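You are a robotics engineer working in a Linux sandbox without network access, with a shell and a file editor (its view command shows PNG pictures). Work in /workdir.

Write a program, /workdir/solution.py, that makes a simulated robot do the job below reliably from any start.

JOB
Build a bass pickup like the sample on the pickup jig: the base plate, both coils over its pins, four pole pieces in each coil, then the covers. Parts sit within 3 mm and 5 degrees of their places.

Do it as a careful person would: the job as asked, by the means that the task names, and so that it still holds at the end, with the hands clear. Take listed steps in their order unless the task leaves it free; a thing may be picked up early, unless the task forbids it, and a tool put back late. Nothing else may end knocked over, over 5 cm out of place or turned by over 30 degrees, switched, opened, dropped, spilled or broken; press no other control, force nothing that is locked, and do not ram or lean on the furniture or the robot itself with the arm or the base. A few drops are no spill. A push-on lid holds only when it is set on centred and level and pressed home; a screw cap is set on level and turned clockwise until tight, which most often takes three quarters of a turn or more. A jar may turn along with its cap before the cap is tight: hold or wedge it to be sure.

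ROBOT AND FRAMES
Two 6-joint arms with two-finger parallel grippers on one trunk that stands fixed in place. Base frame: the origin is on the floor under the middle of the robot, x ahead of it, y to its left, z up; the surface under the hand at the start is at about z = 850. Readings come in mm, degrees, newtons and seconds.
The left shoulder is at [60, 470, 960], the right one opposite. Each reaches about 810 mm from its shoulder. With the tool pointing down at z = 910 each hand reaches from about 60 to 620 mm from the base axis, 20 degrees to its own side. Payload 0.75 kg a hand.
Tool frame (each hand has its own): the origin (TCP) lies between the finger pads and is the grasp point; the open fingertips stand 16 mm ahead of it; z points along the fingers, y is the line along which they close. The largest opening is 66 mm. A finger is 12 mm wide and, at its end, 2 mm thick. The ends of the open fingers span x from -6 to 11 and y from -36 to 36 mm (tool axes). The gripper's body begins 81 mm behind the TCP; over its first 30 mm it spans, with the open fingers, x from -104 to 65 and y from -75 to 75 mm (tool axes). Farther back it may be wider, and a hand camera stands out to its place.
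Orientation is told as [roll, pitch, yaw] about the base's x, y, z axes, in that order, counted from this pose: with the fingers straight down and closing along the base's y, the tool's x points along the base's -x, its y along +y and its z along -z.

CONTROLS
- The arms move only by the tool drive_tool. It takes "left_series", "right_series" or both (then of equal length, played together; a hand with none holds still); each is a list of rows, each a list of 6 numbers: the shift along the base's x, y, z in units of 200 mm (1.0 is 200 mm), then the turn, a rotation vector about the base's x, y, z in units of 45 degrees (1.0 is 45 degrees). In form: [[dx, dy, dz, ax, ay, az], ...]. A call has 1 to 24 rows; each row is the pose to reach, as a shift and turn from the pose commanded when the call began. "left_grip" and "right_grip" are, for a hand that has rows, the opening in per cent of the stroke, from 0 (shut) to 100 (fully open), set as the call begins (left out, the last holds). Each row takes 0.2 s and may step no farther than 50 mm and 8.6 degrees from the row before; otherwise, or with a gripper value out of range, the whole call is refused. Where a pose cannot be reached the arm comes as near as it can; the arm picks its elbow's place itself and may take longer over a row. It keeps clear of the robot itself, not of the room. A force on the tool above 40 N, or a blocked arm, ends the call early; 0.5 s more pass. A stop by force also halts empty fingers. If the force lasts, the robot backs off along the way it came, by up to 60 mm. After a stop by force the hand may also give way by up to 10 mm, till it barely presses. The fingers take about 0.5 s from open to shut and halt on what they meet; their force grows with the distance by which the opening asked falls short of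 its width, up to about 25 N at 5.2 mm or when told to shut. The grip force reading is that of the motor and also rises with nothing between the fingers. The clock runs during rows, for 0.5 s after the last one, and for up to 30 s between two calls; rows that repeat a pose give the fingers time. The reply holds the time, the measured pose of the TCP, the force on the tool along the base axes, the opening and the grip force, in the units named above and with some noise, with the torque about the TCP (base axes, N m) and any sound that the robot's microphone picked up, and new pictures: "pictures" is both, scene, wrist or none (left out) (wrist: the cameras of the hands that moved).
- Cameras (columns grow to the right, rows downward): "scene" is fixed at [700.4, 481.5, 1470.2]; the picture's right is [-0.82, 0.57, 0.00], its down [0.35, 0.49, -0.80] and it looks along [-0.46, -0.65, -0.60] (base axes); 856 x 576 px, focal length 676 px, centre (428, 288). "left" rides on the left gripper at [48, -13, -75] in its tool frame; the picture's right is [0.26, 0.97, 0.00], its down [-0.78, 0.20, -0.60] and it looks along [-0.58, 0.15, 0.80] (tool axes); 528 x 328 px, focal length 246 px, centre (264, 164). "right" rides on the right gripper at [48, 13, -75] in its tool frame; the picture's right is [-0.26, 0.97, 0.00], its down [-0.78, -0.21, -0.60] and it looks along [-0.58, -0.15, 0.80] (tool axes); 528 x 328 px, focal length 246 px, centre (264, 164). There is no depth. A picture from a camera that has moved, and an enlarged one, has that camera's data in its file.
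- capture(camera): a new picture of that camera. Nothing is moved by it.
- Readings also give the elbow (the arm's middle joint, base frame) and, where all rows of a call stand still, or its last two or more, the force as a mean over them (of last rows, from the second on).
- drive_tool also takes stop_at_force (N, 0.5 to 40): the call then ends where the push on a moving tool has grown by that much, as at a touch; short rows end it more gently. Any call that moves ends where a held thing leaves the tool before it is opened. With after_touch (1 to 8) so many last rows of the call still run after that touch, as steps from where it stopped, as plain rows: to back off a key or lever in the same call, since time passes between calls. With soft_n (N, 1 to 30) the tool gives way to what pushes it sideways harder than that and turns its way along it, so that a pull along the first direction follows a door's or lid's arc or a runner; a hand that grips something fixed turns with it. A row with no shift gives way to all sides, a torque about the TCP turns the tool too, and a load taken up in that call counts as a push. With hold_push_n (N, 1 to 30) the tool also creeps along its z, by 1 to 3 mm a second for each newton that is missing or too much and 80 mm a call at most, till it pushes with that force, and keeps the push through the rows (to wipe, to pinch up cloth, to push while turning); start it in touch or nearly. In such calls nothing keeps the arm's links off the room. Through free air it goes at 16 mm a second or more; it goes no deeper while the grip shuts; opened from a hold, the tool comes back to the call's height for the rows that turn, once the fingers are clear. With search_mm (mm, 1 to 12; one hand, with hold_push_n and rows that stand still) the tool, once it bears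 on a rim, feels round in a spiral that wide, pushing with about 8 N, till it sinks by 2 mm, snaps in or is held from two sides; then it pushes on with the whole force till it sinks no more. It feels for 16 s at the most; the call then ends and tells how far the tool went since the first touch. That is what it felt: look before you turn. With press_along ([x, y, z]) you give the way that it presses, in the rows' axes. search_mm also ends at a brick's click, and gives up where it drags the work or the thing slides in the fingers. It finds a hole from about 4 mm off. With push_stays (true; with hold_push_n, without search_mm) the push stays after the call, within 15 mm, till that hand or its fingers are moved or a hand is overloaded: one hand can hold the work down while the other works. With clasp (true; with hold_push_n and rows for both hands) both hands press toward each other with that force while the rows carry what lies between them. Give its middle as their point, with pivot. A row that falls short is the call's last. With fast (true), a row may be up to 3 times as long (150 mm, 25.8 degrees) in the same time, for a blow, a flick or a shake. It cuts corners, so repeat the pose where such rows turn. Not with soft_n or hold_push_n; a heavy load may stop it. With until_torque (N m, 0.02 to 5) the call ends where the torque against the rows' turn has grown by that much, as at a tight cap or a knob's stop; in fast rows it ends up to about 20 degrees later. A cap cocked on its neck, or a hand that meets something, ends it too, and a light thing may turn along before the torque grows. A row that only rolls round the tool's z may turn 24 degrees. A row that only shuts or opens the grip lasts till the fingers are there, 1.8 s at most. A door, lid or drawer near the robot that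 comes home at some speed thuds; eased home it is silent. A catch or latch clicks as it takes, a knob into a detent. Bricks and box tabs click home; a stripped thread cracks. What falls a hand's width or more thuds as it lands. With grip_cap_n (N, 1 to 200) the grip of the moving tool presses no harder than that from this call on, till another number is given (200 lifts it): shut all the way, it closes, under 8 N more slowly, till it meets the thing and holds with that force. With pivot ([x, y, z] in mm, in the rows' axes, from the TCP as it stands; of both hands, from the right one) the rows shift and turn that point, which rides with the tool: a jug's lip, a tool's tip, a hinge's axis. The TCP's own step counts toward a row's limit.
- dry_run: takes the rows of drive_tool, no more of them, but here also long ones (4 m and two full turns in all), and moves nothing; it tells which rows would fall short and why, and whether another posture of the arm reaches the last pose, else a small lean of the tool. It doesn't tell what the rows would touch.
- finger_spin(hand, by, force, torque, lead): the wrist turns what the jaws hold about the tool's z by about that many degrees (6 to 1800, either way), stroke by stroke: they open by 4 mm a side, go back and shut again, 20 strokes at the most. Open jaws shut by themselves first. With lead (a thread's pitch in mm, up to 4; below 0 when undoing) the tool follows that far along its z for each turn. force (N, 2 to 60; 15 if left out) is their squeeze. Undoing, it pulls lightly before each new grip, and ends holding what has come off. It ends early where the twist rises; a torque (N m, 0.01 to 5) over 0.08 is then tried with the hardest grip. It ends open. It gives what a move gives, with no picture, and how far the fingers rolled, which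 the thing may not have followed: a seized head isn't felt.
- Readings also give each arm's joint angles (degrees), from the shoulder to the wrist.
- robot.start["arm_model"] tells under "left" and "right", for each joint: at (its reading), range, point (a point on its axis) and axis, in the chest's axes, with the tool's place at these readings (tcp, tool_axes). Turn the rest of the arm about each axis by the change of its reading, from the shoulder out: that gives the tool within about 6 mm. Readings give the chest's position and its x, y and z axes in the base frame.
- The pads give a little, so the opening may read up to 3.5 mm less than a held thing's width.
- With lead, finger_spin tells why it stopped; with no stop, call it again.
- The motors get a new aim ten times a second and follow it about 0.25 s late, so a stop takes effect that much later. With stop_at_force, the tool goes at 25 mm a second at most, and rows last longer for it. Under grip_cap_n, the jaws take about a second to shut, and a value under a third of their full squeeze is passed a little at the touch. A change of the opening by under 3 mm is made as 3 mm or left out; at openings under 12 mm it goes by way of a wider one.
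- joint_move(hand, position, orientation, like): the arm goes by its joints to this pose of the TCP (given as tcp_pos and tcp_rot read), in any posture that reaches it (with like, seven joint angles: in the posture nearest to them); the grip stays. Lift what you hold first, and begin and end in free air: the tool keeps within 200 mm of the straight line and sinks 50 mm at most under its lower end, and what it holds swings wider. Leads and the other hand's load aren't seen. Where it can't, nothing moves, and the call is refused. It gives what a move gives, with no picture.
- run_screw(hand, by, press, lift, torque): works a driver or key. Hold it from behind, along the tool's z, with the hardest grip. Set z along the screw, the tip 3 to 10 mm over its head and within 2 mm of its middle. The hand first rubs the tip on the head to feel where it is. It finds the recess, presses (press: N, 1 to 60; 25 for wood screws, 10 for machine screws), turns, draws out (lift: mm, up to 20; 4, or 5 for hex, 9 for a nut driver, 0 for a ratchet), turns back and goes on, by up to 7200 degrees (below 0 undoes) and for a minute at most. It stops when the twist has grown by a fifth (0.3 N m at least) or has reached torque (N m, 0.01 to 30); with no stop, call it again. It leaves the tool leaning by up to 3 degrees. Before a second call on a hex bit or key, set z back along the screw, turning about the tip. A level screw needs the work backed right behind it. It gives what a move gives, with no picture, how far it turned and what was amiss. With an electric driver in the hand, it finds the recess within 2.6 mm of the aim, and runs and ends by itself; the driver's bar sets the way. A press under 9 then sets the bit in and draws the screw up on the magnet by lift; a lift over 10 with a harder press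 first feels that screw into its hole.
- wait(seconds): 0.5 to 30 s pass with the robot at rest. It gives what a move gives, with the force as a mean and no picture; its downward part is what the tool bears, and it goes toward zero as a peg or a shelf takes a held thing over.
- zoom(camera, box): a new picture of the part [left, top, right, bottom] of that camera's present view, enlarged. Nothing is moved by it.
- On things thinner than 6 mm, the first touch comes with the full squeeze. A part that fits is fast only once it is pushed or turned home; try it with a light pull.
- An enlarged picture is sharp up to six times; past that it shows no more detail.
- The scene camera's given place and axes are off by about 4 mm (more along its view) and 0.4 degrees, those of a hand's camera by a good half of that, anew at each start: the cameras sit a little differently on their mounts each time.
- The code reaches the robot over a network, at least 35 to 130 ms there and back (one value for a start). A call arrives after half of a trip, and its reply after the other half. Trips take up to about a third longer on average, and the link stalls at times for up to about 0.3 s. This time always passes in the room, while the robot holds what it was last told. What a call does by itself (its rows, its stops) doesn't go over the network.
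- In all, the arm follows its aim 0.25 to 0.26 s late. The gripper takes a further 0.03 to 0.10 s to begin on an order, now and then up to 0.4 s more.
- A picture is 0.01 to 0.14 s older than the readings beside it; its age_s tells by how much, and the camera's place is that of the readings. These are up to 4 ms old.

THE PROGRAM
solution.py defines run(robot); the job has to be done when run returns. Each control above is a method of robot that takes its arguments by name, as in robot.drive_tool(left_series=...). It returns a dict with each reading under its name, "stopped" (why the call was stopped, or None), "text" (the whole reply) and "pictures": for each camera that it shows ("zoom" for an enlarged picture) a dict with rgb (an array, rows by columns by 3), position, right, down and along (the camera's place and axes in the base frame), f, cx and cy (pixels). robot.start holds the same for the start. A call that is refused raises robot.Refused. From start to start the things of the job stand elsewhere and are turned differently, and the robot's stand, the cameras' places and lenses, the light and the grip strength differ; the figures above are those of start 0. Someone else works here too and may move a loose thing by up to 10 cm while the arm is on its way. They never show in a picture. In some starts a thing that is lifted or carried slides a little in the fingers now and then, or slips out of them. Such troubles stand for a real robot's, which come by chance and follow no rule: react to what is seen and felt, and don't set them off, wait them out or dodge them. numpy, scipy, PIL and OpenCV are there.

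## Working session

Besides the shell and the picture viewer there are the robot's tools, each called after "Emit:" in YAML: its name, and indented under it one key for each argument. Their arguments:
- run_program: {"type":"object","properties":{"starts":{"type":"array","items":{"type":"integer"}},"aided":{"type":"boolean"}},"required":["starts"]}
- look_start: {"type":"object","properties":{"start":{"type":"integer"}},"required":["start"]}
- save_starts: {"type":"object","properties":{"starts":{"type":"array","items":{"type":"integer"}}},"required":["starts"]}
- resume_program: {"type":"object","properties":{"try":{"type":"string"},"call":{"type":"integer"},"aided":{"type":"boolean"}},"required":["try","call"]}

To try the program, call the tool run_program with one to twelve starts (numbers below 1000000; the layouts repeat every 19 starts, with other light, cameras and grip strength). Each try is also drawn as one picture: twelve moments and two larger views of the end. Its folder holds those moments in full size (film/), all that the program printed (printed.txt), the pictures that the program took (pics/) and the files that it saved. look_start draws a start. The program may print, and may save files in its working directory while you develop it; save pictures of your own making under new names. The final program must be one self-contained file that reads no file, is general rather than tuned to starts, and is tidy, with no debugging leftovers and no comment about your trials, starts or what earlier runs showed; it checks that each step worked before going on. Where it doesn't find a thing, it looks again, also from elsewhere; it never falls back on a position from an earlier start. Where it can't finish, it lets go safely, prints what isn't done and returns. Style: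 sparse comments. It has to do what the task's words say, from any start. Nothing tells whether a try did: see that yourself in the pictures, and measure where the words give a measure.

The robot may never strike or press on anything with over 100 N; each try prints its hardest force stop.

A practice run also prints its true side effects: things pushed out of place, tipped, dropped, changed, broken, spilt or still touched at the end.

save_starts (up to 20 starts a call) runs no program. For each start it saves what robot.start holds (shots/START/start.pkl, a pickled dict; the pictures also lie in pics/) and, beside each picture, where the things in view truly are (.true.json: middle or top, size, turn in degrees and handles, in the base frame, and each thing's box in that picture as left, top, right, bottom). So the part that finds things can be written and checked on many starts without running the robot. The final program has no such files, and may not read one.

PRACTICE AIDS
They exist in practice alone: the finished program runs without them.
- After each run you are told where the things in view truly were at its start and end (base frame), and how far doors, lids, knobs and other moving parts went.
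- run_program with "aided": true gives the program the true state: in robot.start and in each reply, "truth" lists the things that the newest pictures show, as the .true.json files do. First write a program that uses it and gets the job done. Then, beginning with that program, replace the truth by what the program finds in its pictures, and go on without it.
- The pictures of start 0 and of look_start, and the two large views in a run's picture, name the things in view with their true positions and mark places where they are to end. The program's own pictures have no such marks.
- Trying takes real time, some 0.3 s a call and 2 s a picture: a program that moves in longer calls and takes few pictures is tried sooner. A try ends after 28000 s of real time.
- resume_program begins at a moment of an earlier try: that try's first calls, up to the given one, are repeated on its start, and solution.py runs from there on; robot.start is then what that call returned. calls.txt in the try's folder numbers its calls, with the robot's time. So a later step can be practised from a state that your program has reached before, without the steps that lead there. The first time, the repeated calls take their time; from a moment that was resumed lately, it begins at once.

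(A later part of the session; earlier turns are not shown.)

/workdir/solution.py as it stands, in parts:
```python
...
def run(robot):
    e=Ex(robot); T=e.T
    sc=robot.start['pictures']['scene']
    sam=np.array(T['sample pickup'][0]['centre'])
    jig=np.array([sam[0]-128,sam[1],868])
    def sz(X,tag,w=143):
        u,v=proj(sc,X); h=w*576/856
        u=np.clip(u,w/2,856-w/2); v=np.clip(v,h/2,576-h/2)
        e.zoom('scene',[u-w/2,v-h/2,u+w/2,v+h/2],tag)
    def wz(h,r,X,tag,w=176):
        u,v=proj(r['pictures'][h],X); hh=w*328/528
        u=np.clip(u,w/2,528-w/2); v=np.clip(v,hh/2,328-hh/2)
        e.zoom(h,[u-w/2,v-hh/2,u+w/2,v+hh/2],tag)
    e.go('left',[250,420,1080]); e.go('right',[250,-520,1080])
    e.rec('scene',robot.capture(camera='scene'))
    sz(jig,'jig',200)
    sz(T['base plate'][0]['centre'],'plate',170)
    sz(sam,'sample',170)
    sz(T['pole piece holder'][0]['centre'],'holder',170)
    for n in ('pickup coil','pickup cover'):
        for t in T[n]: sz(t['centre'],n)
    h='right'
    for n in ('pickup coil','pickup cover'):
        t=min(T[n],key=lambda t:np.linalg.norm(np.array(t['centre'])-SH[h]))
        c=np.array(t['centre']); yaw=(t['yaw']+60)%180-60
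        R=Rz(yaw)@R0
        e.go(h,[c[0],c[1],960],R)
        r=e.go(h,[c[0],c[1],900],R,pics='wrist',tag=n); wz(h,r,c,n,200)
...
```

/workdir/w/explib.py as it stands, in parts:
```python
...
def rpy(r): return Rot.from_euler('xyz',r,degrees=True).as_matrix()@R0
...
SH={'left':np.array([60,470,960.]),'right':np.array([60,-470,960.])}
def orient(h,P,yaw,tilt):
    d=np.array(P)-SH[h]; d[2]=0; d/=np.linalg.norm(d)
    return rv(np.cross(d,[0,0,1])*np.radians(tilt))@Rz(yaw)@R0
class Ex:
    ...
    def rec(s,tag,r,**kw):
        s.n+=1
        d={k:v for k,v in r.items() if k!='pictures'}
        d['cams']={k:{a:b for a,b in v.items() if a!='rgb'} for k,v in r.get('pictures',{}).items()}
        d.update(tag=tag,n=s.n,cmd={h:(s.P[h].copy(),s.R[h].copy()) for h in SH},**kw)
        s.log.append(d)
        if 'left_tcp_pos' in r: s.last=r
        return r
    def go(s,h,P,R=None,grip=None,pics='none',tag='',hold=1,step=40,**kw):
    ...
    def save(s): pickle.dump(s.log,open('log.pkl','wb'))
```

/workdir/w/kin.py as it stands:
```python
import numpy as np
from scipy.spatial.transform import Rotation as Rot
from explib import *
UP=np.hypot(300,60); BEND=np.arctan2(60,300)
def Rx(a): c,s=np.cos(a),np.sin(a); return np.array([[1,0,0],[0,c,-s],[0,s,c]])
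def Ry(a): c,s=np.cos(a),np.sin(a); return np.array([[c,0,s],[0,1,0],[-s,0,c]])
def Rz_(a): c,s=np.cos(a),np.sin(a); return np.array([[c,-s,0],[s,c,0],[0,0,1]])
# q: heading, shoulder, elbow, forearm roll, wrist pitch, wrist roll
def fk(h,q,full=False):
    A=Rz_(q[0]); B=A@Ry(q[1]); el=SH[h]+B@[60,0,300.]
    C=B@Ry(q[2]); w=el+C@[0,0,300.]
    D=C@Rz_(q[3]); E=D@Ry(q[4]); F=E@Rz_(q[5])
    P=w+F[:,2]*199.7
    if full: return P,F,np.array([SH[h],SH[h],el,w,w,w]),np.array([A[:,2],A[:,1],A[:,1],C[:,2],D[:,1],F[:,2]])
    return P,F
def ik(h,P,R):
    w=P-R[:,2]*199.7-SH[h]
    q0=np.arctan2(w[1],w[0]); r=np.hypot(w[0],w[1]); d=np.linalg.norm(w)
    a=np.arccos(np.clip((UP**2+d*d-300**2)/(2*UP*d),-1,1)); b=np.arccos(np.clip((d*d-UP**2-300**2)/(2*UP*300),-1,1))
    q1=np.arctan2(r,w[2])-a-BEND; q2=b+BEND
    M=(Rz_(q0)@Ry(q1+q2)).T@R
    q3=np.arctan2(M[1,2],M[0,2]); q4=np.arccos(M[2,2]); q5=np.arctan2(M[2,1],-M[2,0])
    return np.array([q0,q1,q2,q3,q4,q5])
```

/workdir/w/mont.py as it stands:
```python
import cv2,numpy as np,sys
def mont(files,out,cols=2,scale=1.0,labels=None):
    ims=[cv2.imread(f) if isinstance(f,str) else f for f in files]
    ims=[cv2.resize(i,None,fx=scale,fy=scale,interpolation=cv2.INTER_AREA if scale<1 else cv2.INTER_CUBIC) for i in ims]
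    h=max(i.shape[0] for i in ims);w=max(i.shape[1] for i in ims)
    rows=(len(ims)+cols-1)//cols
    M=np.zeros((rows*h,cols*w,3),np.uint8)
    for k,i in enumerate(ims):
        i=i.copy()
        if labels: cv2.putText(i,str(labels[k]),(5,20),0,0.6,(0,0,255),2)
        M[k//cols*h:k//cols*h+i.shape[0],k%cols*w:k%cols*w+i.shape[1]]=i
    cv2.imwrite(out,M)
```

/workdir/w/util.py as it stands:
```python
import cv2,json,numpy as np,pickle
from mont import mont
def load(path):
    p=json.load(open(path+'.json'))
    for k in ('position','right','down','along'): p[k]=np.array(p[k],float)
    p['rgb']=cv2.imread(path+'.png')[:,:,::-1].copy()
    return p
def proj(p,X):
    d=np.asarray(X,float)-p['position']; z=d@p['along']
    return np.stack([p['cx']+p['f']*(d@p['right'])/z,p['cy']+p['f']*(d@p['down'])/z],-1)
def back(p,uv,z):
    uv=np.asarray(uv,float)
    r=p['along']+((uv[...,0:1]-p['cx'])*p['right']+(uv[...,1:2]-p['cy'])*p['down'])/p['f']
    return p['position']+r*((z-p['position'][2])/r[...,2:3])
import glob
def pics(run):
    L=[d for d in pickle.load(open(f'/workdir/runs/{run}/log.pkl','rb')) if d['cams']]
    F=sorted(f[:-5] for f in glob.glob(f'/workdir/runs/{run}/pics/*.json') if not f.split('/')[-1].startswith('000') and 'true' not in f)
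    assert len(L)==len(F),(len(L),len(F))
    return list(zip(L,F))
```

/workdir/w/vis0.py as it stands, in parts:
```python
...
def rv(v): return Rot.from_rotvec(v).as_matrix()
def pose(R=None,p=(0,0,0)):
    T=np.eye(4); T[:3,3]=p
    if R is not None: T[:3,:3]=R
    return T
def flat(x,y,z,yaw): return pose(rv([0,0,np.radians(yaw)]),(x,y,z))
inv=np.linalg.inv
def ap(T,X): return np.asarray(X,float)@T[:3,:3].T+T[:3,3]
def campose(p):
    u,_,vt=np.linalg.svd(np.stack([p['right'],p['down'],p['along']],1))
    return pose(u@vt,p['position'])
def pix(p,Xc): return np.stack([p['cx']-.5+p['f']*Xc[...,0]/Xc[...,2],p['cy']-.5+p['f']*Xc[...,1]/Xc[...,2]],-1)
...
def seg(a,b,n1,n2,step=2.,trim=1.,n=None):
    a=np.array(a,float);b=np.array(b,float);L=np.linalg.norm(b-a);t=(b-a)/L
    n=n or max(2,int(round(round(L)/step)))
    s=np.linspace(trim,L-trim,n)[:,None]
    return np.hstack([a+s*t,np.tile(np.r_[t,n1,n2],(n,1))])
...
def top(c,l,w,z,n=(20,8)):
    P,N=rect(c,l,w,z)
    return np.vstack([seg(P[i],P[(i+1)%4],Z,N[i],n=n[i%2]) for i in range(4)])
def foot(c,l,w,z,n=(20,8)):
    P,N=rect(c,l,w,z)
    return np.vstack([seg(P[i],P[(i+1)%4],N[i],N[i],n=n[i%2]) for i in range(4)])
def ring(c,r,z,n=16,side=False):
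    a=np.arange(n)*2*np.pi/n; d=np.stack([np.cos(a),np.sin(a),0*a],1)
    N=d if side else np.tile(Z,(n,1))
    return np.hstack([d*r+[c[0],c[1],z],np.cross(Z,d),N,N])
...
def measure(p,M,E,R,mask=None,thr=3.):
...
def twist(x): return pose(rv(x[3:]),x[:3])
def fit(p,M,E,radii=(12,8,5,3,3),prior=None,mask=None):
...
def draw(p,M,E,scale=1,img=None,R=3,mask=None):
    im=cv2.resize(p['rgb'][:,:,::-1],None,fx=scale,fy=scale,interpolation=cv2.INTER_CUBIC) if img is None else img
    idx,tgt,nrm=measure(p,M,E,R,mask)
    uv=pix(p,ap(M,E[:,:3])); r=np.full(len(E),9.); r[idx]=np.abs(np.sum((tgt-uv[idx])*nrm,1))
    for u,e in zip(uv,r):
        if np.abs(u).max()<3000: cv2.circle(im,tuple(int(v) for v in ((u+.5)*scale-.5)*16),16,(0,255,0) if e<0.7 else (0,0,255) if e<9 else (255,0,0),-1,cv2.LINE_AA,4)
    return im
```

View /workdir/w/m0.png

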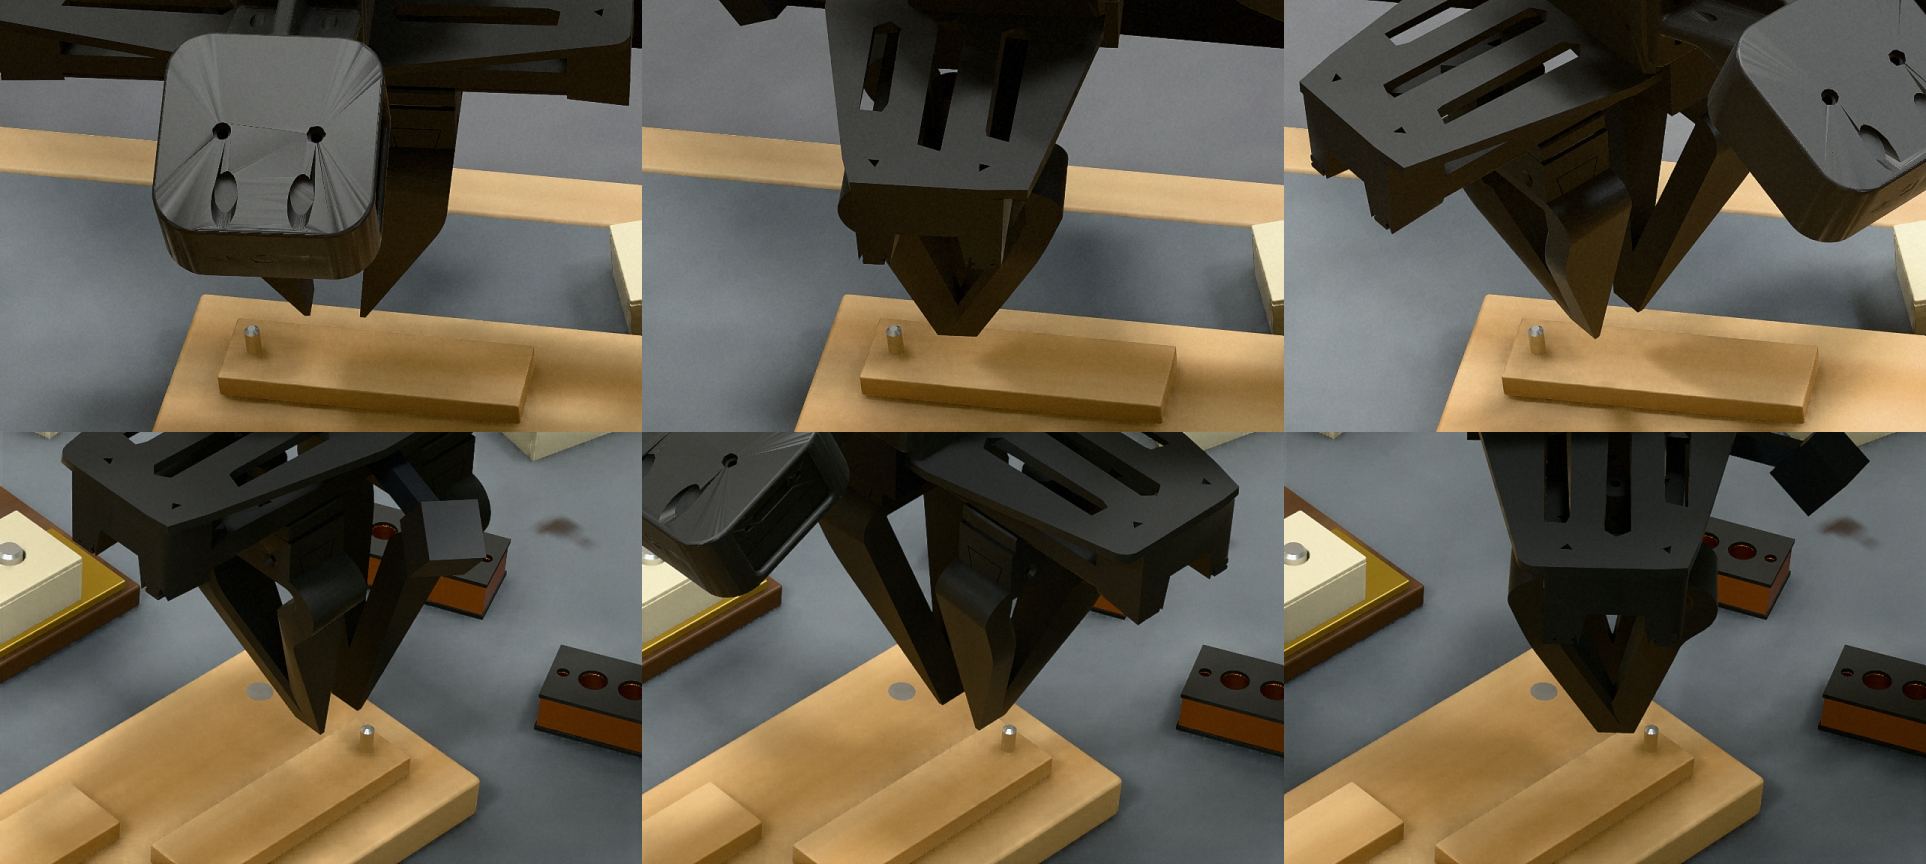

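View /workdir/w/m1.png

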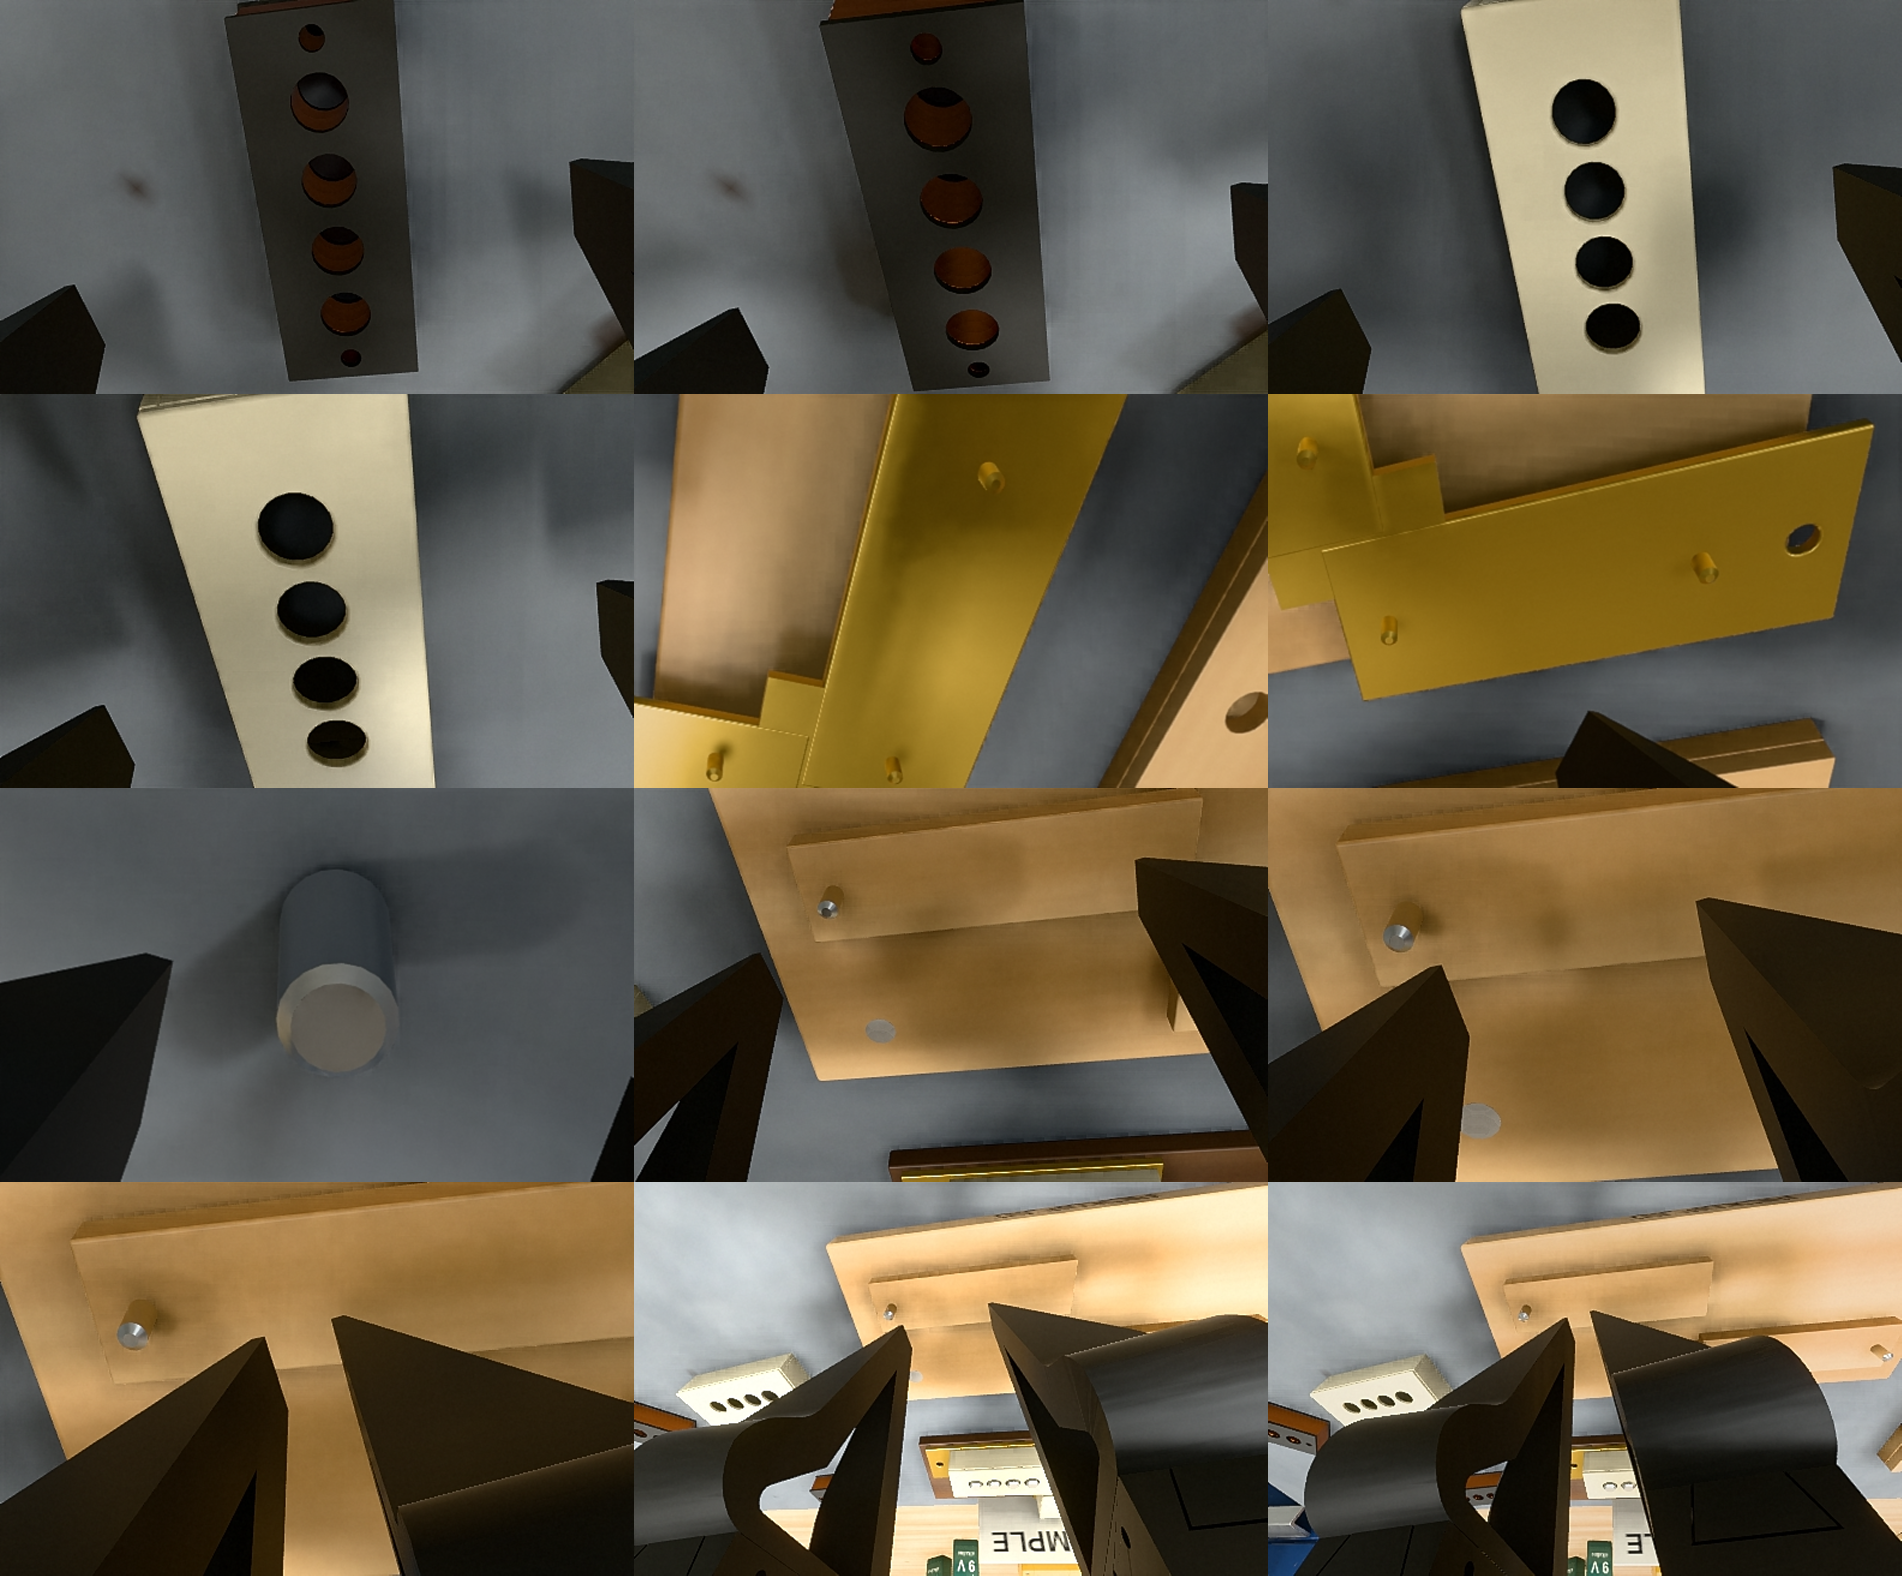

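```bash
cd /workdir/w; python3 - <<'E'
from util import *
a=[]
for r in ('004_start7','004_start4'):
    P=pics(r)
    a+=[P[i][1]+'.png' for i in (1,2,4,5,7)]
    z=[f+'.png' for d,f in P if 'zoom' in f and d['cams']['zoom']['f']<2000 and d['tag']!='finger']
    a+=[z[0],z[4],z[6]]
a=[cv2.resize(cv2.imread(f),(500,330),interpolation=cv2.INTER_AREA) for f in a]
mont(a,'m1.png',4,1)
E
```

```text
(no output)
```

View /workdir/w/m1.png

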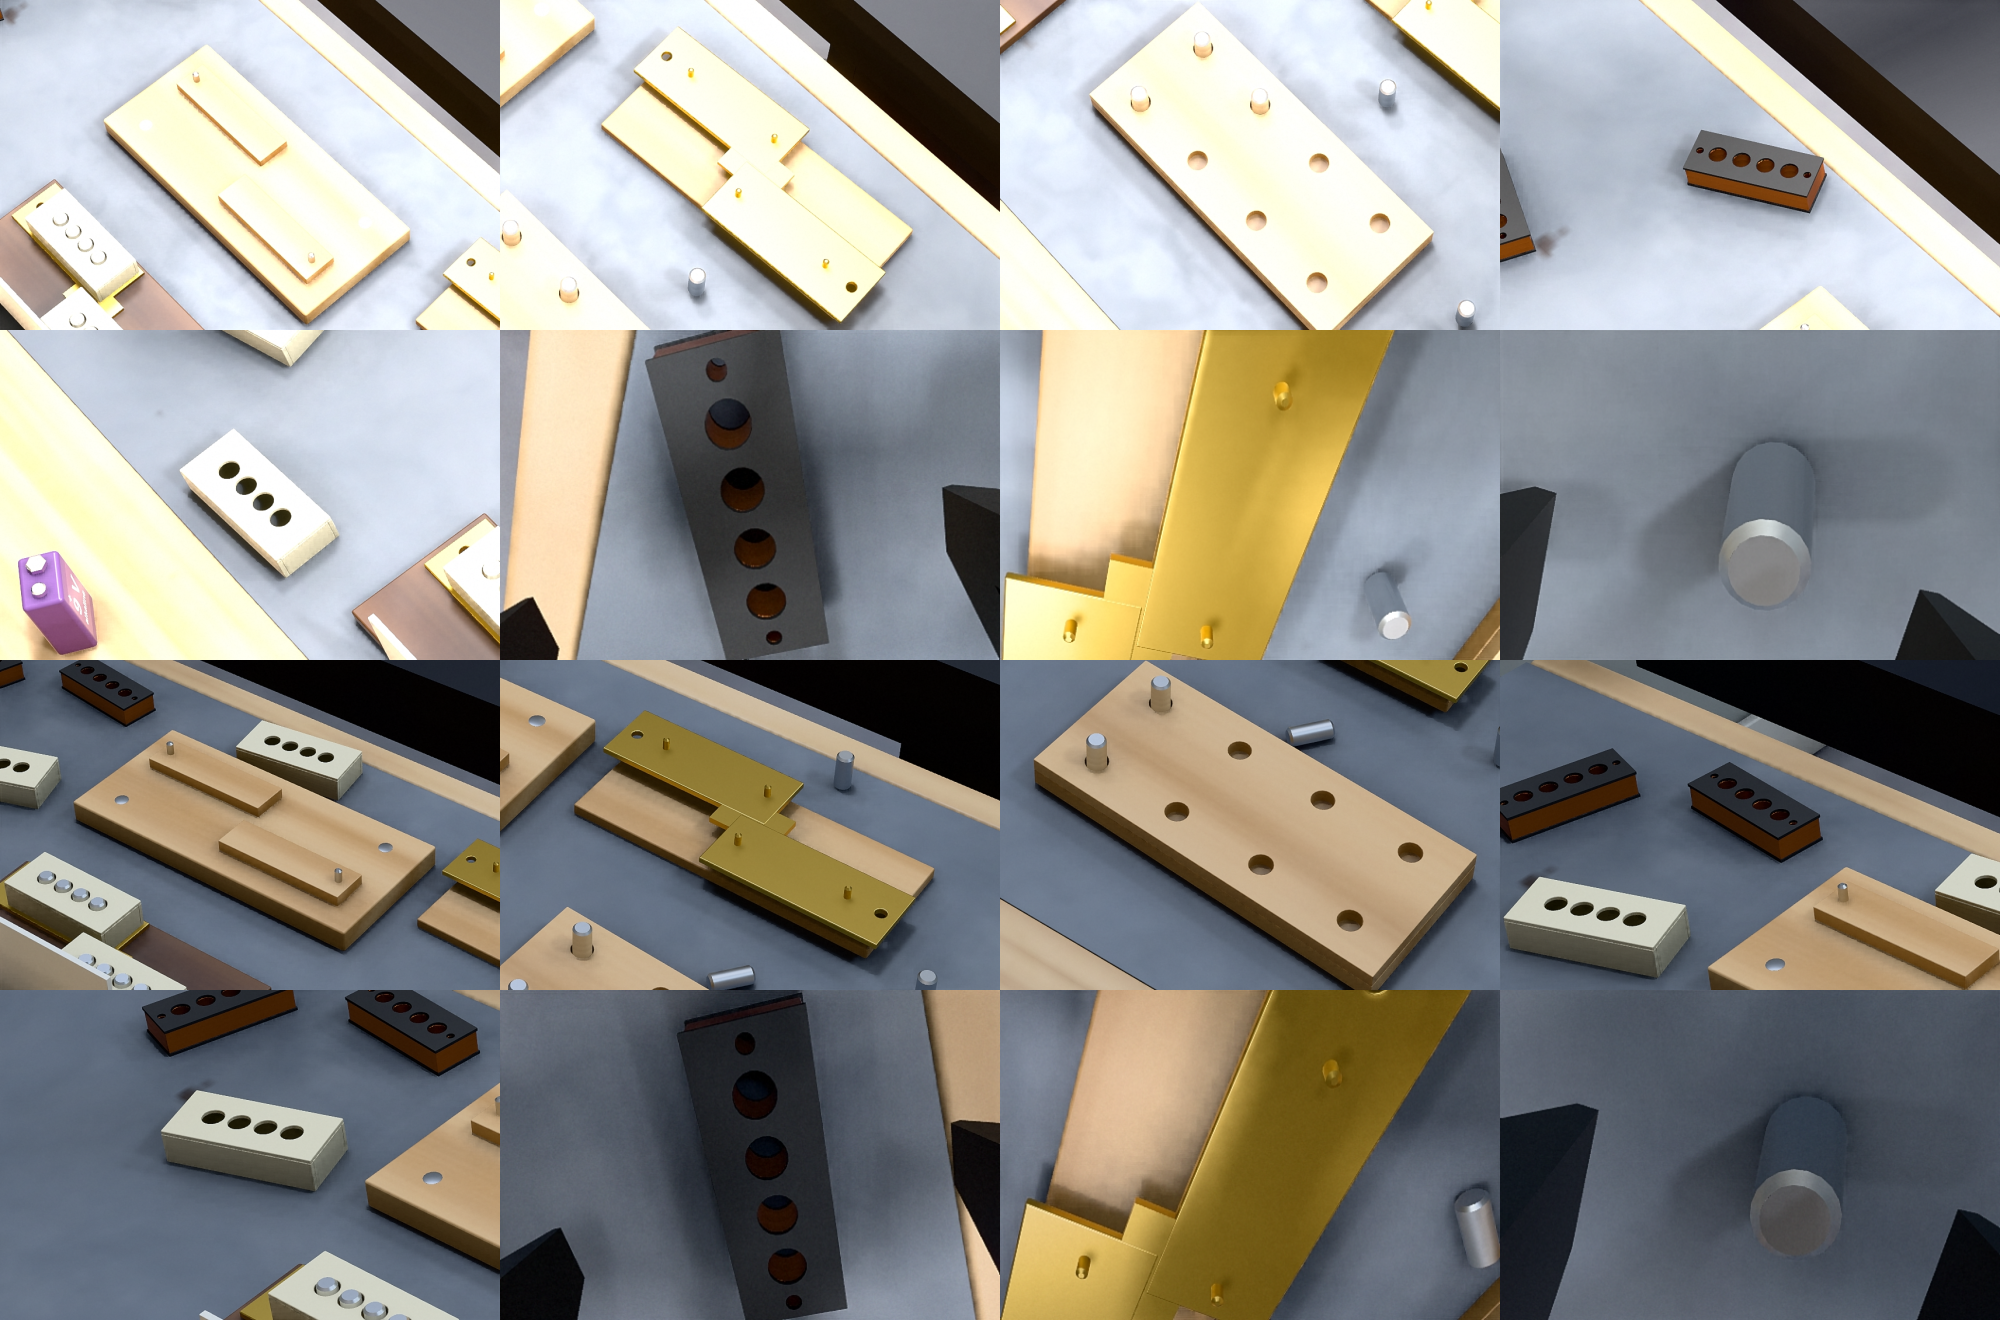

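```bash
cd /workdir/w; cat >> vis0.py <<'E'
def field(p,sig):
    img=cv2.GaussianBlur(p['rgb'].astype(np.float32),(0,0),sig)
    gx=cv2.Sobel(img,cv2.CV_32F,1,0)/8*sig; gy=cv2.Sobel(img,cv2.CV_32F,0,1)/8*sig
    c=(gx*gx-gy*gy).sum(2); s=2*(gx*gy).sum(2); m=(gx*gx+gy*gy).sum(2)
    n=m+cv2.GaussianBlur(m,(0,0),4*sig)+4
    return c/n,s/n
def search(p,C,T,E,span,yaws,step=1.,mask=None,keep=1):
    M=inv(C)@T; scale=p['f']/np.linalg.norm(M[:3,3])
    c,s=field(p,max(0.8,0.6*step*scale))
    if mask is not None: c=c*~mask; s=s*~mask
    g=np.arange(-span,span+.01,step); D=np.stack(np.meshgrid(g,g,[0]),-1).reshape(-1,3); out=[]
    for yaw in yaws:
        Ty=T@flat(0,0,0,yaw); M=inv(C)@Ty; X=ap(M,E[:,:3]); Rm=M[:3,:3]
        ok=np.minimum(np.sum(X*(E[:,6:9]@Rm.T),1),np.sum(X*(E[:,9:12]@Rm.T),1))<-0.1*np.linalg.norm(X,axis=1)
        X=X[ok]; t=pix(p,X+0.1*E[ok,3:6]@Rm.T)-pix(p,X); a=2*np.arctan2(t[:,1],t[:,0])
        uv=pix(p,X[None]+(D@C[:3,:3])[:,None]).astype(np.float32)
        sc=-(cv2.remap(c,uv,None,cv2.INTER_LINEAR)@np.cos(a)+cv2.remap(s,uv,None,cv2.INTER_LINEAR)@np.sin(a))/len(a)
        k=np.argmax(sc); out.append((sc[k],pose(None,D[k])@Ty))
    out.sort(key=lambda o:-o[0])
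    return out[0] if keep==1 else out[:keep]
E
cat > dims.py <<'E'
from vis0 import *
from util import *
from scipy.optimize import least_squares
import sys
np.set_printoptions(precision=2,suppress=True,linewidth=200)
def jig(L=189,W=84,h=12,px=40.3,py=17.2,pl=80,pw=21,ph=18,sx=73,sy=25,sr=4,pinx=73,piny=17.2,pinr=2,pinz=25):
    E=[top((0,0),L,W,h,(40,18)),foot((0,0),L,W,0,(40,18))]
    for s in (1,-1):
        E+=[top((s*px,-s*py),pl,pw,ph,(20,6)),foot((s*px,-s*py),pl,pw,h,(20,6)),ring((s*sx,s*sy),sr,h,12),ring((s*pinx,-s*piny),pinr,pinz,12)]
    return np.vstack(E)
def plate(x0=-6,x1=80.3,y0=0.5,y1=33.8,t=2.5,hx=73,hy=17.2,hr=2.8,bx=16,by=10,p0=3,p1=57,py=17.2,pr=1.5,pz=5):
    E=[]
    for s in (1,-1):
        c=(s*(x0+x1)/2,-s*(y0+y1)/2)
        E+=[top(c,x1-x0,y1-y0,0,(30,12)),foot(c,x1-x0,y1-y0,-t,(30,12)),ring((s*hx,-s*hy),hr,0,16),ring((s*p0,-s*py),pr,pz,10),ring((s*p1,-s*py),pr,pz,10)]
        E+=[seg((s*bx,0,0),(s*bx,s*by,0),Z,(s,0,0),n=5),seg((s*7,s*by,0),(s*bx,s*by,0),Z,(0,s,0),n=5)]
    return np.vstack(E)
def coil(L=62,W=24,h=14,pitch=12,r=4.4,px=27,pr=2,L2=62,W2=24):
    return np.vstack([top((0,0),L,W,h,(30,12)),foot((0,0),L2,W2,0,(30,12))]+[ring((k*pitch,0),r,h,24) for k in (-1.5,-.5,.5,1.5)]+[ring((k*px,0),pr,h,12) for k in (-1,1)])
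def cover(L=68,W=30,h=17,pitch=12,r=5,L2=68,W2=30):
    return np.vstack([top((0,0),L,W,h,(30,12)),foot((0,0),L2,W2,0,(30,12))]+[ring((k*pitch,0),r,h,24) for k in (-1.5,-.5,.5,1.5)])
def holder(L=160,W=70,h=14,px=40,py=20,r=4.7):
    return np.vstack([top((0,0),L,W,h,(30,12)),foot((0,0),L,W,0,(30,12))]+[ring((k*px,j*py),r,h,16) for k in (-1.5,-.5,.5,1.5) for j in (-1,1)])
def rest(L=150,W=60,h=13): return np.vstack([top((0,0),L,W,h,(30,12)),foot((0,0),L,W,0,(30,12))])
if __name__=='__main__':
  import inspect
  for fn,tag,name,z,fix in ((coil,'pickup coil','pickup coil',850,{'pitch':12}),(cover,'pickup cover','pickup cover',850,{'pitch':12}),(plate,'plate','base plate',866,{}),(jig,'jig','sample pickup',850,{}),(holder,'holder','pole piece holder',850,{'px':40})):
    names=list(inspect.signature(fn).parameters); x0=np.array([v.default for v in inspect.signature(fn).parameters.values()],float)
    V=[]
    for r in (4,6,10,12,7):
        tr=[t for t in json.load(open(f'../shots/{r}/pics/000_scene.true.json'))['things'] if t['name']==name]
        for d,f in pics(f'004_start{r}'):
            if d['tag']!=tag or 'zoom' not in f: continue
            p=load(f); C=campose(p); wr=p['f']<2000
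            t=min(tr,key=lambda t:np.linalg.norm(proj(p,t['centre'])-np.array(p['rgb'].shape[1::-1])/2))
            T=flat(t['centre'][0]-(128 if tag=='jig' else 0),t['centre'][1],z,t['yaw'])
            sc,T=search(p,C,T,fn(),16,np.arange(-3,3.1,1),0.8)
            M,res,idx=fit(p,inv(C)@T,fn(),(8,6,4,3),prior=[10,10,10,.1,.1,.1] if wr else [10,10,2,.02,.02,.1])
            V.append([p,M,C,wr,t])
    x=x0.copy()
    for it in range(4):
        obs=[measure(v[0],v[1],fn(*x),4 if it<2 else 3) for v in V]
        def res(y):
            E=fn(*y[:len(x)]); out=[(y[:len(x)]-x0)*0.05]+[np.array([(y[names.index(k)]-v)*100 for k,v in fix.items()])]
            for i,(v,(idx,tg,n)) in enumerate(zip(V,obs)):
                M=v[1]@twist(y[len(x)+6*i:len(x)+6*i+6]); out.append(np.sum((tg-pix(v[0],ap(M,E[idx,:3])))*n,1))
                Tw=v[2]@M
                if not v[3]: out.append(np.r_[(Tw[2,3]-z)/4*.5,Tw[2,:2]/0.007*.5])
            return np.concatenate(out)
        s=least_squares(res,np.r_[x,np.zeros(6*len(V))],loss='cauchy',f_scale=0.5,x_scale='jac',max_nfev=12)
        x=s.x[:len(x)]
        for i,v in enumerate(V): v[1]=v[1]@twist(s.x[len(x)+6*i:len(x)+6*i+6])
    print(tag,dict(zip(names,x.round(2).tolist())),np.median(np.abs(s.fun)).round(2))
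    print('  z',np.array([(v[2]@v[1])[2,3] for v in V if not v[3]]))
    if tag=='jig':
        for v in V: Tw=v[2]@v[1]; print(Tw[:3,3]-v[4]['centre'],np.degrees(np.arctan2(Tw[1,0],Tw[0,0])))
    mont([cv2.resize(draw(v[0],v[1],fn(*x)),(856,576)) for v in V[:4]],f'dim_{fn.__name__}.png',2)
E
time python3 dims.py
```

```text
pickup coil {'L': 61.97, 'W': 23.99, 'h': 13.89, 'pitch': 12.0, 'r': 4.34, 'px': 27.01, 'pr': 1.84, 'L2': 62.0, 'W2': 24.03} 0.08
  z [856.3  856.89 852.49 852.09 853.43 853.18 860.43 859.74 845.6  847.84]
pickup cover {'L': 67.92, 'W': 29.92, 'h': 16.04, 'pitch': 12.0, 'r': 4.78, 'L2': 68.03, 'W2': 30.16} 0.12
  z [856.56 855.31 851.68 852.15 852.69 852.95 859.82 859.72 847.66 845.89]
plate {'x0': -5.81, 'x1': 80.34, 'y0': 0.26, 'y1': 33.75, 't': 2.79, 'hx': 73.14, 'hy': 16.99, 'hr': 2.65, 'bx': 16.08, 'by': 10.09, 'p0': 2.99, 'p1': 57.14, 'py': 17.0, 'pr': 1.52, 'pz': 5.47} 0.22
  z [868.08 865.55 865.94 874.23 860.49]
jig {'L': 189.86, 'W': 85.06, 'h': 12.49, 'px': 40.24, 'py': 17.12, 'pl': 80.14, 'pw': 22.11, 'ph': 20.04, 'sx': 73.15, 'sy': 26.03, 'sr': 3.91, 'pinx': 73.15, 'piny': 17.1, 'pinr': 1.99, 'pinz': 27.24} 0.15
  z [853.89 850.97 851.07 837.33 845.13]
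[-130.39   -2.44  -23.11] -90.19327907092769
[-123.26   -1.01  -26.03] -89.6827682504788
[-129.54    0.81  -25.93] -89.96340337838024
[-105.71  -13.01  -39.67] -91.1801616157594
[-128.54   -0.04  -31.87] -89.73021852780303
holder {'L': 159.93, 'W': 70.02, 'h': 13.6, 'px': 40.0, 'py': 20.03, 'r': 4.75} 0.08
  z [852.85 851.84 851.11 860.4  847.35]
real	1m10.725s
user	1m40.022s
sys	0m2.525s
```

```bash
cd /workdir/w; cat > cal2.py <<'E'
from vis0 import *
from util import *
import dims
np.set_printoptions(precision=2,suppress=True,linewidth=200)
E=dims.jig(190,85,12,40.2,17,80,22,20,73,26,4,73,17,2,27.2)
out={}
for run,jp in (('003_start0',(383,-250)),('003_start3',(333,-200))):
    Tw=flat(*jp,850,90); ims=[]; res=[]
    P=pics(run); PP=[load(f) for d,f in P]
    mx=np.percentile([p['rgb'].max(2) for p in PP],60,axis=0)
    mask=cv2.dilate((mx<75).astype(np.uint8),np.ones((7,7)))>0
    for (d,f),p in zip(P,PP):
        C=campose(p)
        sc,T=search(p,C,Tw,E[::2],24,np.arange(-3,3.1,1.5),1.5,mask)
        best=None
        for a in (-2,0,2):
          for b in (-2,0,2):
            M,r,idx=fit(p,inv(C)@T@pose(rv(np.radians([a,b,0]))),E,(6,5,4,3,3),prior=[30,30,30,.3,.3,.3],mask=mask)
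            sc=np.sum(np.abs(r)<0.4)
            if best is None or sc>best[0]: best=(sc,M,r,idx)
        sc,M,r,idx=best
        Ct=Tw@inv(M)
        print(f[-9:-6],sc,len(idx),np.median(np.abs(r)).round(2),Ct[:3,3]-C[:3,3],np.degrees(Rot.from_matrix(Ct[:3,:3]@C[:3,:3].T).as_rotvec()))
        ims.append(draw(p,M,E,2,mask=mask)); res.append((d,C,M,sc/len(idx)))
    out[run]=(Tw,res)
    mont(ims[:4],run+'.png',2)
pickle.dump(out,open('cal2.pkl','wb'))
E
python3 cal2.py | awk 'NR%3==0'
cat > cal3.py <<'E'
from vis0 import *
from kin import fk,ik,rpy,SH
import pickle
from scipy.optimize import least_squares
np.set_printoptions(precision=2,suppress=True,linewidth=200)
out=pickle.load(open('cal2.pkl','rb'))
h='right'
def grav(q):
    P,F,pts,ax=fk(h,q,True)
    ms=[(0.8,1,pts[1]+0.7*(pts[2]-pts[1])),(0.75,2,pts[2]+0.6*(pts[3]-pts[2])),(0.9,5,pts[3]+F[:,2]*85-F[:,0]*12)]
    t=np.zeros(6)
    for m,k,c in ms:
        for j in range(k+1): t[j]+=np.cross((c-pts[j])/1000,[0,0,-9.81*m])@ax[j]
    return t
for run,(Tw,res) in out.items():
    D=[]
    for d,C,M,fr in res:
        Tt=pose(rpy(d[h+'_tcp_rot']),d[h+'_tcp_pos'])
        D.append((inv(Tt)@C,C,M,fr,d))
    X=pose(Rot.from_matrix([x[0][:3,:3] for x in D]).mean().as_matrix(),np.mean([x[0][:3,3] for x in D],0))
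    print(X.round(4).tolist())
    Q=[];
    for _,C,M,fr,d in D:
        Tt=C@inv(X); q=ik(h,Tt[:3,3],Tt[:3,:3]); Q.append((q,grav(q),M,ik(h,*d['cmd'][h])))
    def res_(y,flex,ret=False):
        o=[];
        for q,g,M,qc in Q:
            qq=q+y[:6]+flex*(y[6:12]*g)
            if flex>1: qq=qq+y[21:27]*np.tanh(g/0.05)
            P,F=fk(h,qq); Ct=pose(F,P)@X@twist(y[12:18])
            Dd=inv(Tw@flat(y[18],y[19],0,y[20]))@Ct@M
            o.append(np.r_[Dd[:3,3],np.degrees(Rot.from_matrix(Dd[:3,:3]).as_rotvec())*2])
        if ret: return np.array(o)
        return np.r_[np.ravel(o),y[:6]/0.05*.5,y[6:12]/0.02*.5,y[12:15]/2*.5,y[15:18]/0.004*.5,y[18:21]/[2,.1,.02]*.5,y[21:]/0.02*.5]
    for flex in (0,1,2):
        s=least_squares(res_,np.zeros(27),args=(flex,),loss='cauchy',f_scale=0.7,x_scale='jac')
        y=s.x; r=res_(y,flex,True)
        print(flex,'off',np.degrees(y[:6]),'flex',np.degrees(y[6:12])*flex,'cam',y[12:15],np.degrees(y[15:18]),y[18:21],np.degrees(y[21:]),'\n   med',np.median(np.abs(r),0)*1.48/[1,1,1,2,2,2])
    print((r/[1,1,1,2,2,2])[:12]); print(np.array([q[1] for q in Q]).std(0),np.array([q[1] for q in Q]).mean(0))
E
python3 cal3.py
```

```text
162 165 290 0.28 [-1.06 -1.33  2.67] [ 1.15  0.97 -0.4 ]
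166 222 265 0.14 [-1.67 -0.58  1.41] [ 1.15  0.71 -0.37]
170 251 327 0.18 [-0.62 -1.98  2.84] [ 1.31  0.88 -0.43]
174 254 327 0.17 [-0.61 -0.98  2.56] [ 1.2   0.94 -0.51]
178 204 270 0.18 [-5.44 -0.21 -1.12] [ 0.78 -0.31 -0.54]
182 218 304 0.16 [-3.6  -0.63  0.75] [ 0.61  0.53 -0.8 ]
186 158 297 0.32 [-3.52  0.63  1.62] [ 0.73  0.82 -0.85]
190 217 291 0.16 [-3.11  0.55  1.89] [ 0.67  0.81 -0.86]
193 230 319 0.19 [-1.58 -1.26  1.55] [ 1.32  0.49 -0.33]
197 180 277 0.17 [-1.75  0.26  1.65] [ 0.92  0.72 -0.54]
161 162 288 0.33 [-4.56  0.88 -1.63] [ 1.49 -1.37  1.36]
165 244 293 0.15 [-2.37  3.05 -5.78] [ 1.12 -1.79  0.69]
169 266 334 0.16 [-6.75  2.38 -1.69] [ 1.39 -1.51  1.06]
172 248 328 0.17 [-5.15  2.68 -2.2 ] [ 1.21 -1.52  0.88]
176 162 233 0.17 [-1.59 -0.14 -6.65] [ 1.69 -2.03  0.97]
180 202 285 0.23 [-2.66  7.66 -1.37] [ 0.25 -2.22  0.61]
184 173 305 0.32 [-2.19  5.77  0.5 ] [ 0.74 -1.11  0.78]
188 207 296 0.18 [-0.99  6.15 -2.23] [ 0.41 -1.6   0.51]
192 227 324 0.17 [-6.22  2.03 -3.84] [ 1.28 -1.89  0.82]
196 186 266 0.18 [-3.21  2.59 -3.16] [ 1.02 -1.55  0.87]
[[-0.2562, -0.7761, -0.5763, 47.5457], [0.9666, -0.2057, -0.1527, 12.7138], [-0.0, -0.5962, 0.8029, -75.3674], [0.0, 0.0, 0.0, 1.0]]
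0 off [ 0.22 -0.14  0.48  0.95 -0.73  0.5 ] flex [-0. -0.  0.  0.  0.  0.] cam [ 1.48  1.66 -1.76] [ 0.4  -0.11 -0.09] [ 3.42 -0.01  0.  ] [0. 0. 0. 0. 0. 0.] 
   med [0.12 0.19 0.36 0.26 0.2  0.13]
1 off [ 0.27 -0.42  1.34  0.92 -0.58  0.56] flex [-0.    0.03 -0.25  0.44  0.72 -0.  ] cam [ 1.51  0.82 -0.5 ] [ 0.37 -0.1  -0.08] [ 3.65 -0.01  0.  ] [0. 0. 0. 0. 0. 0.] 
   med [0.17 0.18 0.3  0.22 0.17 0.12]
2 off [ 0.26 -0.45  1.04  0.91 -0.53  0.55] flex [-0.    0.04 -0.22  0.97  0.89  0.08] cam [ 1.49  0.65 -0.24] [ 0.36 -0.09 -0.08] [ 3.51 -0.01  0.  ] [ 0.   -0.07  0.16 -0.05 -0.02 -0.04] 
   med [0.18 0.17 0.3  0.23 0.17 0.11]
[[-0.02  0.11  0.05 -0.01 -0.31  0.46]
 [-0.12  0.34  0.61  0.16  0.14 -0.07]
 [-0.    0.25 -0.07 -0.11 -0.02 -0.06]
 [ 0.22  0.09  0.02  0.18  0.05 -0.12]
 [-0.05 -0.02  0.28  0.11 -0.08 -0.06]
 [ 0.01 -0.11 -0.25 -0.16  0.28 -0.11]
 [ 0.13  0.05 -0.04 -0.05  0.04 -0.1 ]
 [-0.11 -0.22 -0.15 -0.31  0.11  0.07]
 [-0.07  0.03 -0.19 -0.13 -0.1   0.08]
 [ 0.16  0.03 -0.18  0.07  0.13 -0.12]
 [ 0.17 -0.15  0.11  0.2   0.24 -0.17]
 [-0.03 -0.23  0.1  -0.22 -0.12  0.07]]
[0.   1.1  0.06 0.1  0.14 0.02] [0.   4.21 3.96 0.02 0.21 0.  ]
[[-0.2574, -0.7754, -0.5766, 47.7829], [0.9663, -0.2066, -0.1536, 12.6118], [-0.0001, -0.5967, 0.8025, -75.5632], [0.0, 0.0, 0.0, 1.0]]
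0 off [ 0.52  0.38  0.14 -0.95 -2.47  0.14] flex [-0.  0. -0.  0. -0.  0.] cam [-0.45  2.27  2.41] [ 0.33 -0.2  -0.11] [-0.56 -7.83  0.  ] [0. 0. 0. 0. 0. 0.] 
   med [0.23 0.3  0.35 0.24 0.19 0.15]
1 off [ 0.48  0.59  0.96 -0.95 -2.49  0.1 ] flex [ 0.   -0.03 -0.2   0.19 -0.27 -0.04] cam [-0.42  2.57  2.05] [ 0.32 -0.19 -0.11] [-0.65 -8.02  0.  ] [0. 0. 0. 0. 0. 0.] 
   med [0.21 0.26 0.37 0.25 0.19 0.15]
2 off [ 1.02 -1.29  1.21 -1.01 -2.55  0.66] flex [-0.    0.16  0.07  0.38  0.06 -0.02] cam [-0.13  2.64  0.71] [ 0.21 -0.16 -0.1 ] [-3.85 -0.02  0.  ] [ 0.   -0.19  0.18  0.13 -0.2  -0.17] 
   med [0.3  0.21 0.42 0.3  0.36 0.17]
[[-0.18  0.3   0.31 -0.57 -2.73  2.14]
 [-0.24  0.05  0.29  0.28  0.06 -0.04]
 [ 0.24 -0.17  0.11  0.11  0.08 -0.17]
 [-4.98 -2.53 -5.19 -1.5   0.05 -0.09]
 [ 0.13  0.1  -0.82 -0.05 -0.43 -0.07]
 [-0.07 -0.14  0.39  0.23  0.52 -0.16]
 [ 0.22 -0.04  0.23  0.43  0.12 -0.09]
 [ 0.12  0.04 -0.01  0.04  0.04  0.05]
 [ 0.   -0.04  0.12  0.21 -0.16  0.16]
 [-5.26  0.01 -1.96 -0.12 -0.51  0.24]
 [-0.34 -0.39 -2.33 -0.54  0.26 -0.06]
 [-0.04  0.25  0.13  0.19 -0.11  0.13]]
[0.   1.12 0.07 0.09 0.15 0.02] [0.   4.1  3.96 0.03 0.21 0.01]
```

```bash
cd /workdir
(cat w/explib.py; sed -n '4,$p' w/kin.py; cat <<'E'
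def run(robot):
    e=Ex(robot); T=e.T
    sam=np.array(T['sample pickup'][0]['centre'])
    jig=np.array([sam[0]-128,sam[1],868])
    rng=np.random.default_rng(2)
    P={'right':jig+[0,0,75],'left':np.array([400,250,940.])}
    Rr={'right':orient('right',P['right'],90,10),'left':orient('left',P['left'],-40,0)}
    for h in P: e.go(h,P[h],Rr[h])
    q0={h:ik(h,P[h],Rr[h]) for h in P}
    band=np.radians([.25,.7,.5,.25,.3,.35])
    for i in range(170):
        kw={}
        hold=[0,0,2][i%3] if i<120 else 0
        for h in P:
            q=ik(h,np.array(e.last[h+'_tcp_pos']),rpy(e.last[h+'_tcp_rot']))
            s=np.where(rng.uniform(-1,1,6)>(q-q0[h])/np.radians(2.5),1,-1)
            qc=q+s*(band*0.7+np.radians(rng.uniform(0,1,6)**1.5*(1.2 if i<120 else 2.0)))-np.radians([0,.1,.1,0,.7,0])
            Pn,Rn=fk(h,qc); d=Pn-e.P[h]; w=np.degrees(Rot.from_matrix(Rn@e.R[h].T).as_rotvec())
            fr=[1]*(1+hold) if i<120 else [.3,.6,.85,1]
            if i<120 and (np.linalg.norm(w)>8.4 or np.linalg.norm(d)>49): fr=None
            kw[h]=(Pn,Rn,fr and [list(d*f/200)+list(w*f/45) for f in fr])
        if any(v[2] is None for v in kw.values()): continue
        r=robot.drive_tool(pictures='none',**{h+'_series':v[2] for h,v in kw.items()})
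        for h,v in kw.items(): e.P[h],e.R[h]=v[:2]
        e.rec('s%d'%(hold if i<120 else 9),r)
    r=robot.joint_move(hand='right',position=[350,-300,1000],orientation=[0,0,30]); print(r['text'])
    print(robot.dry_run(right_series=[[3,0,0,0,0,0]])['text'])
    e.save()
E
) > solution.py
```

```text
(no output)
```

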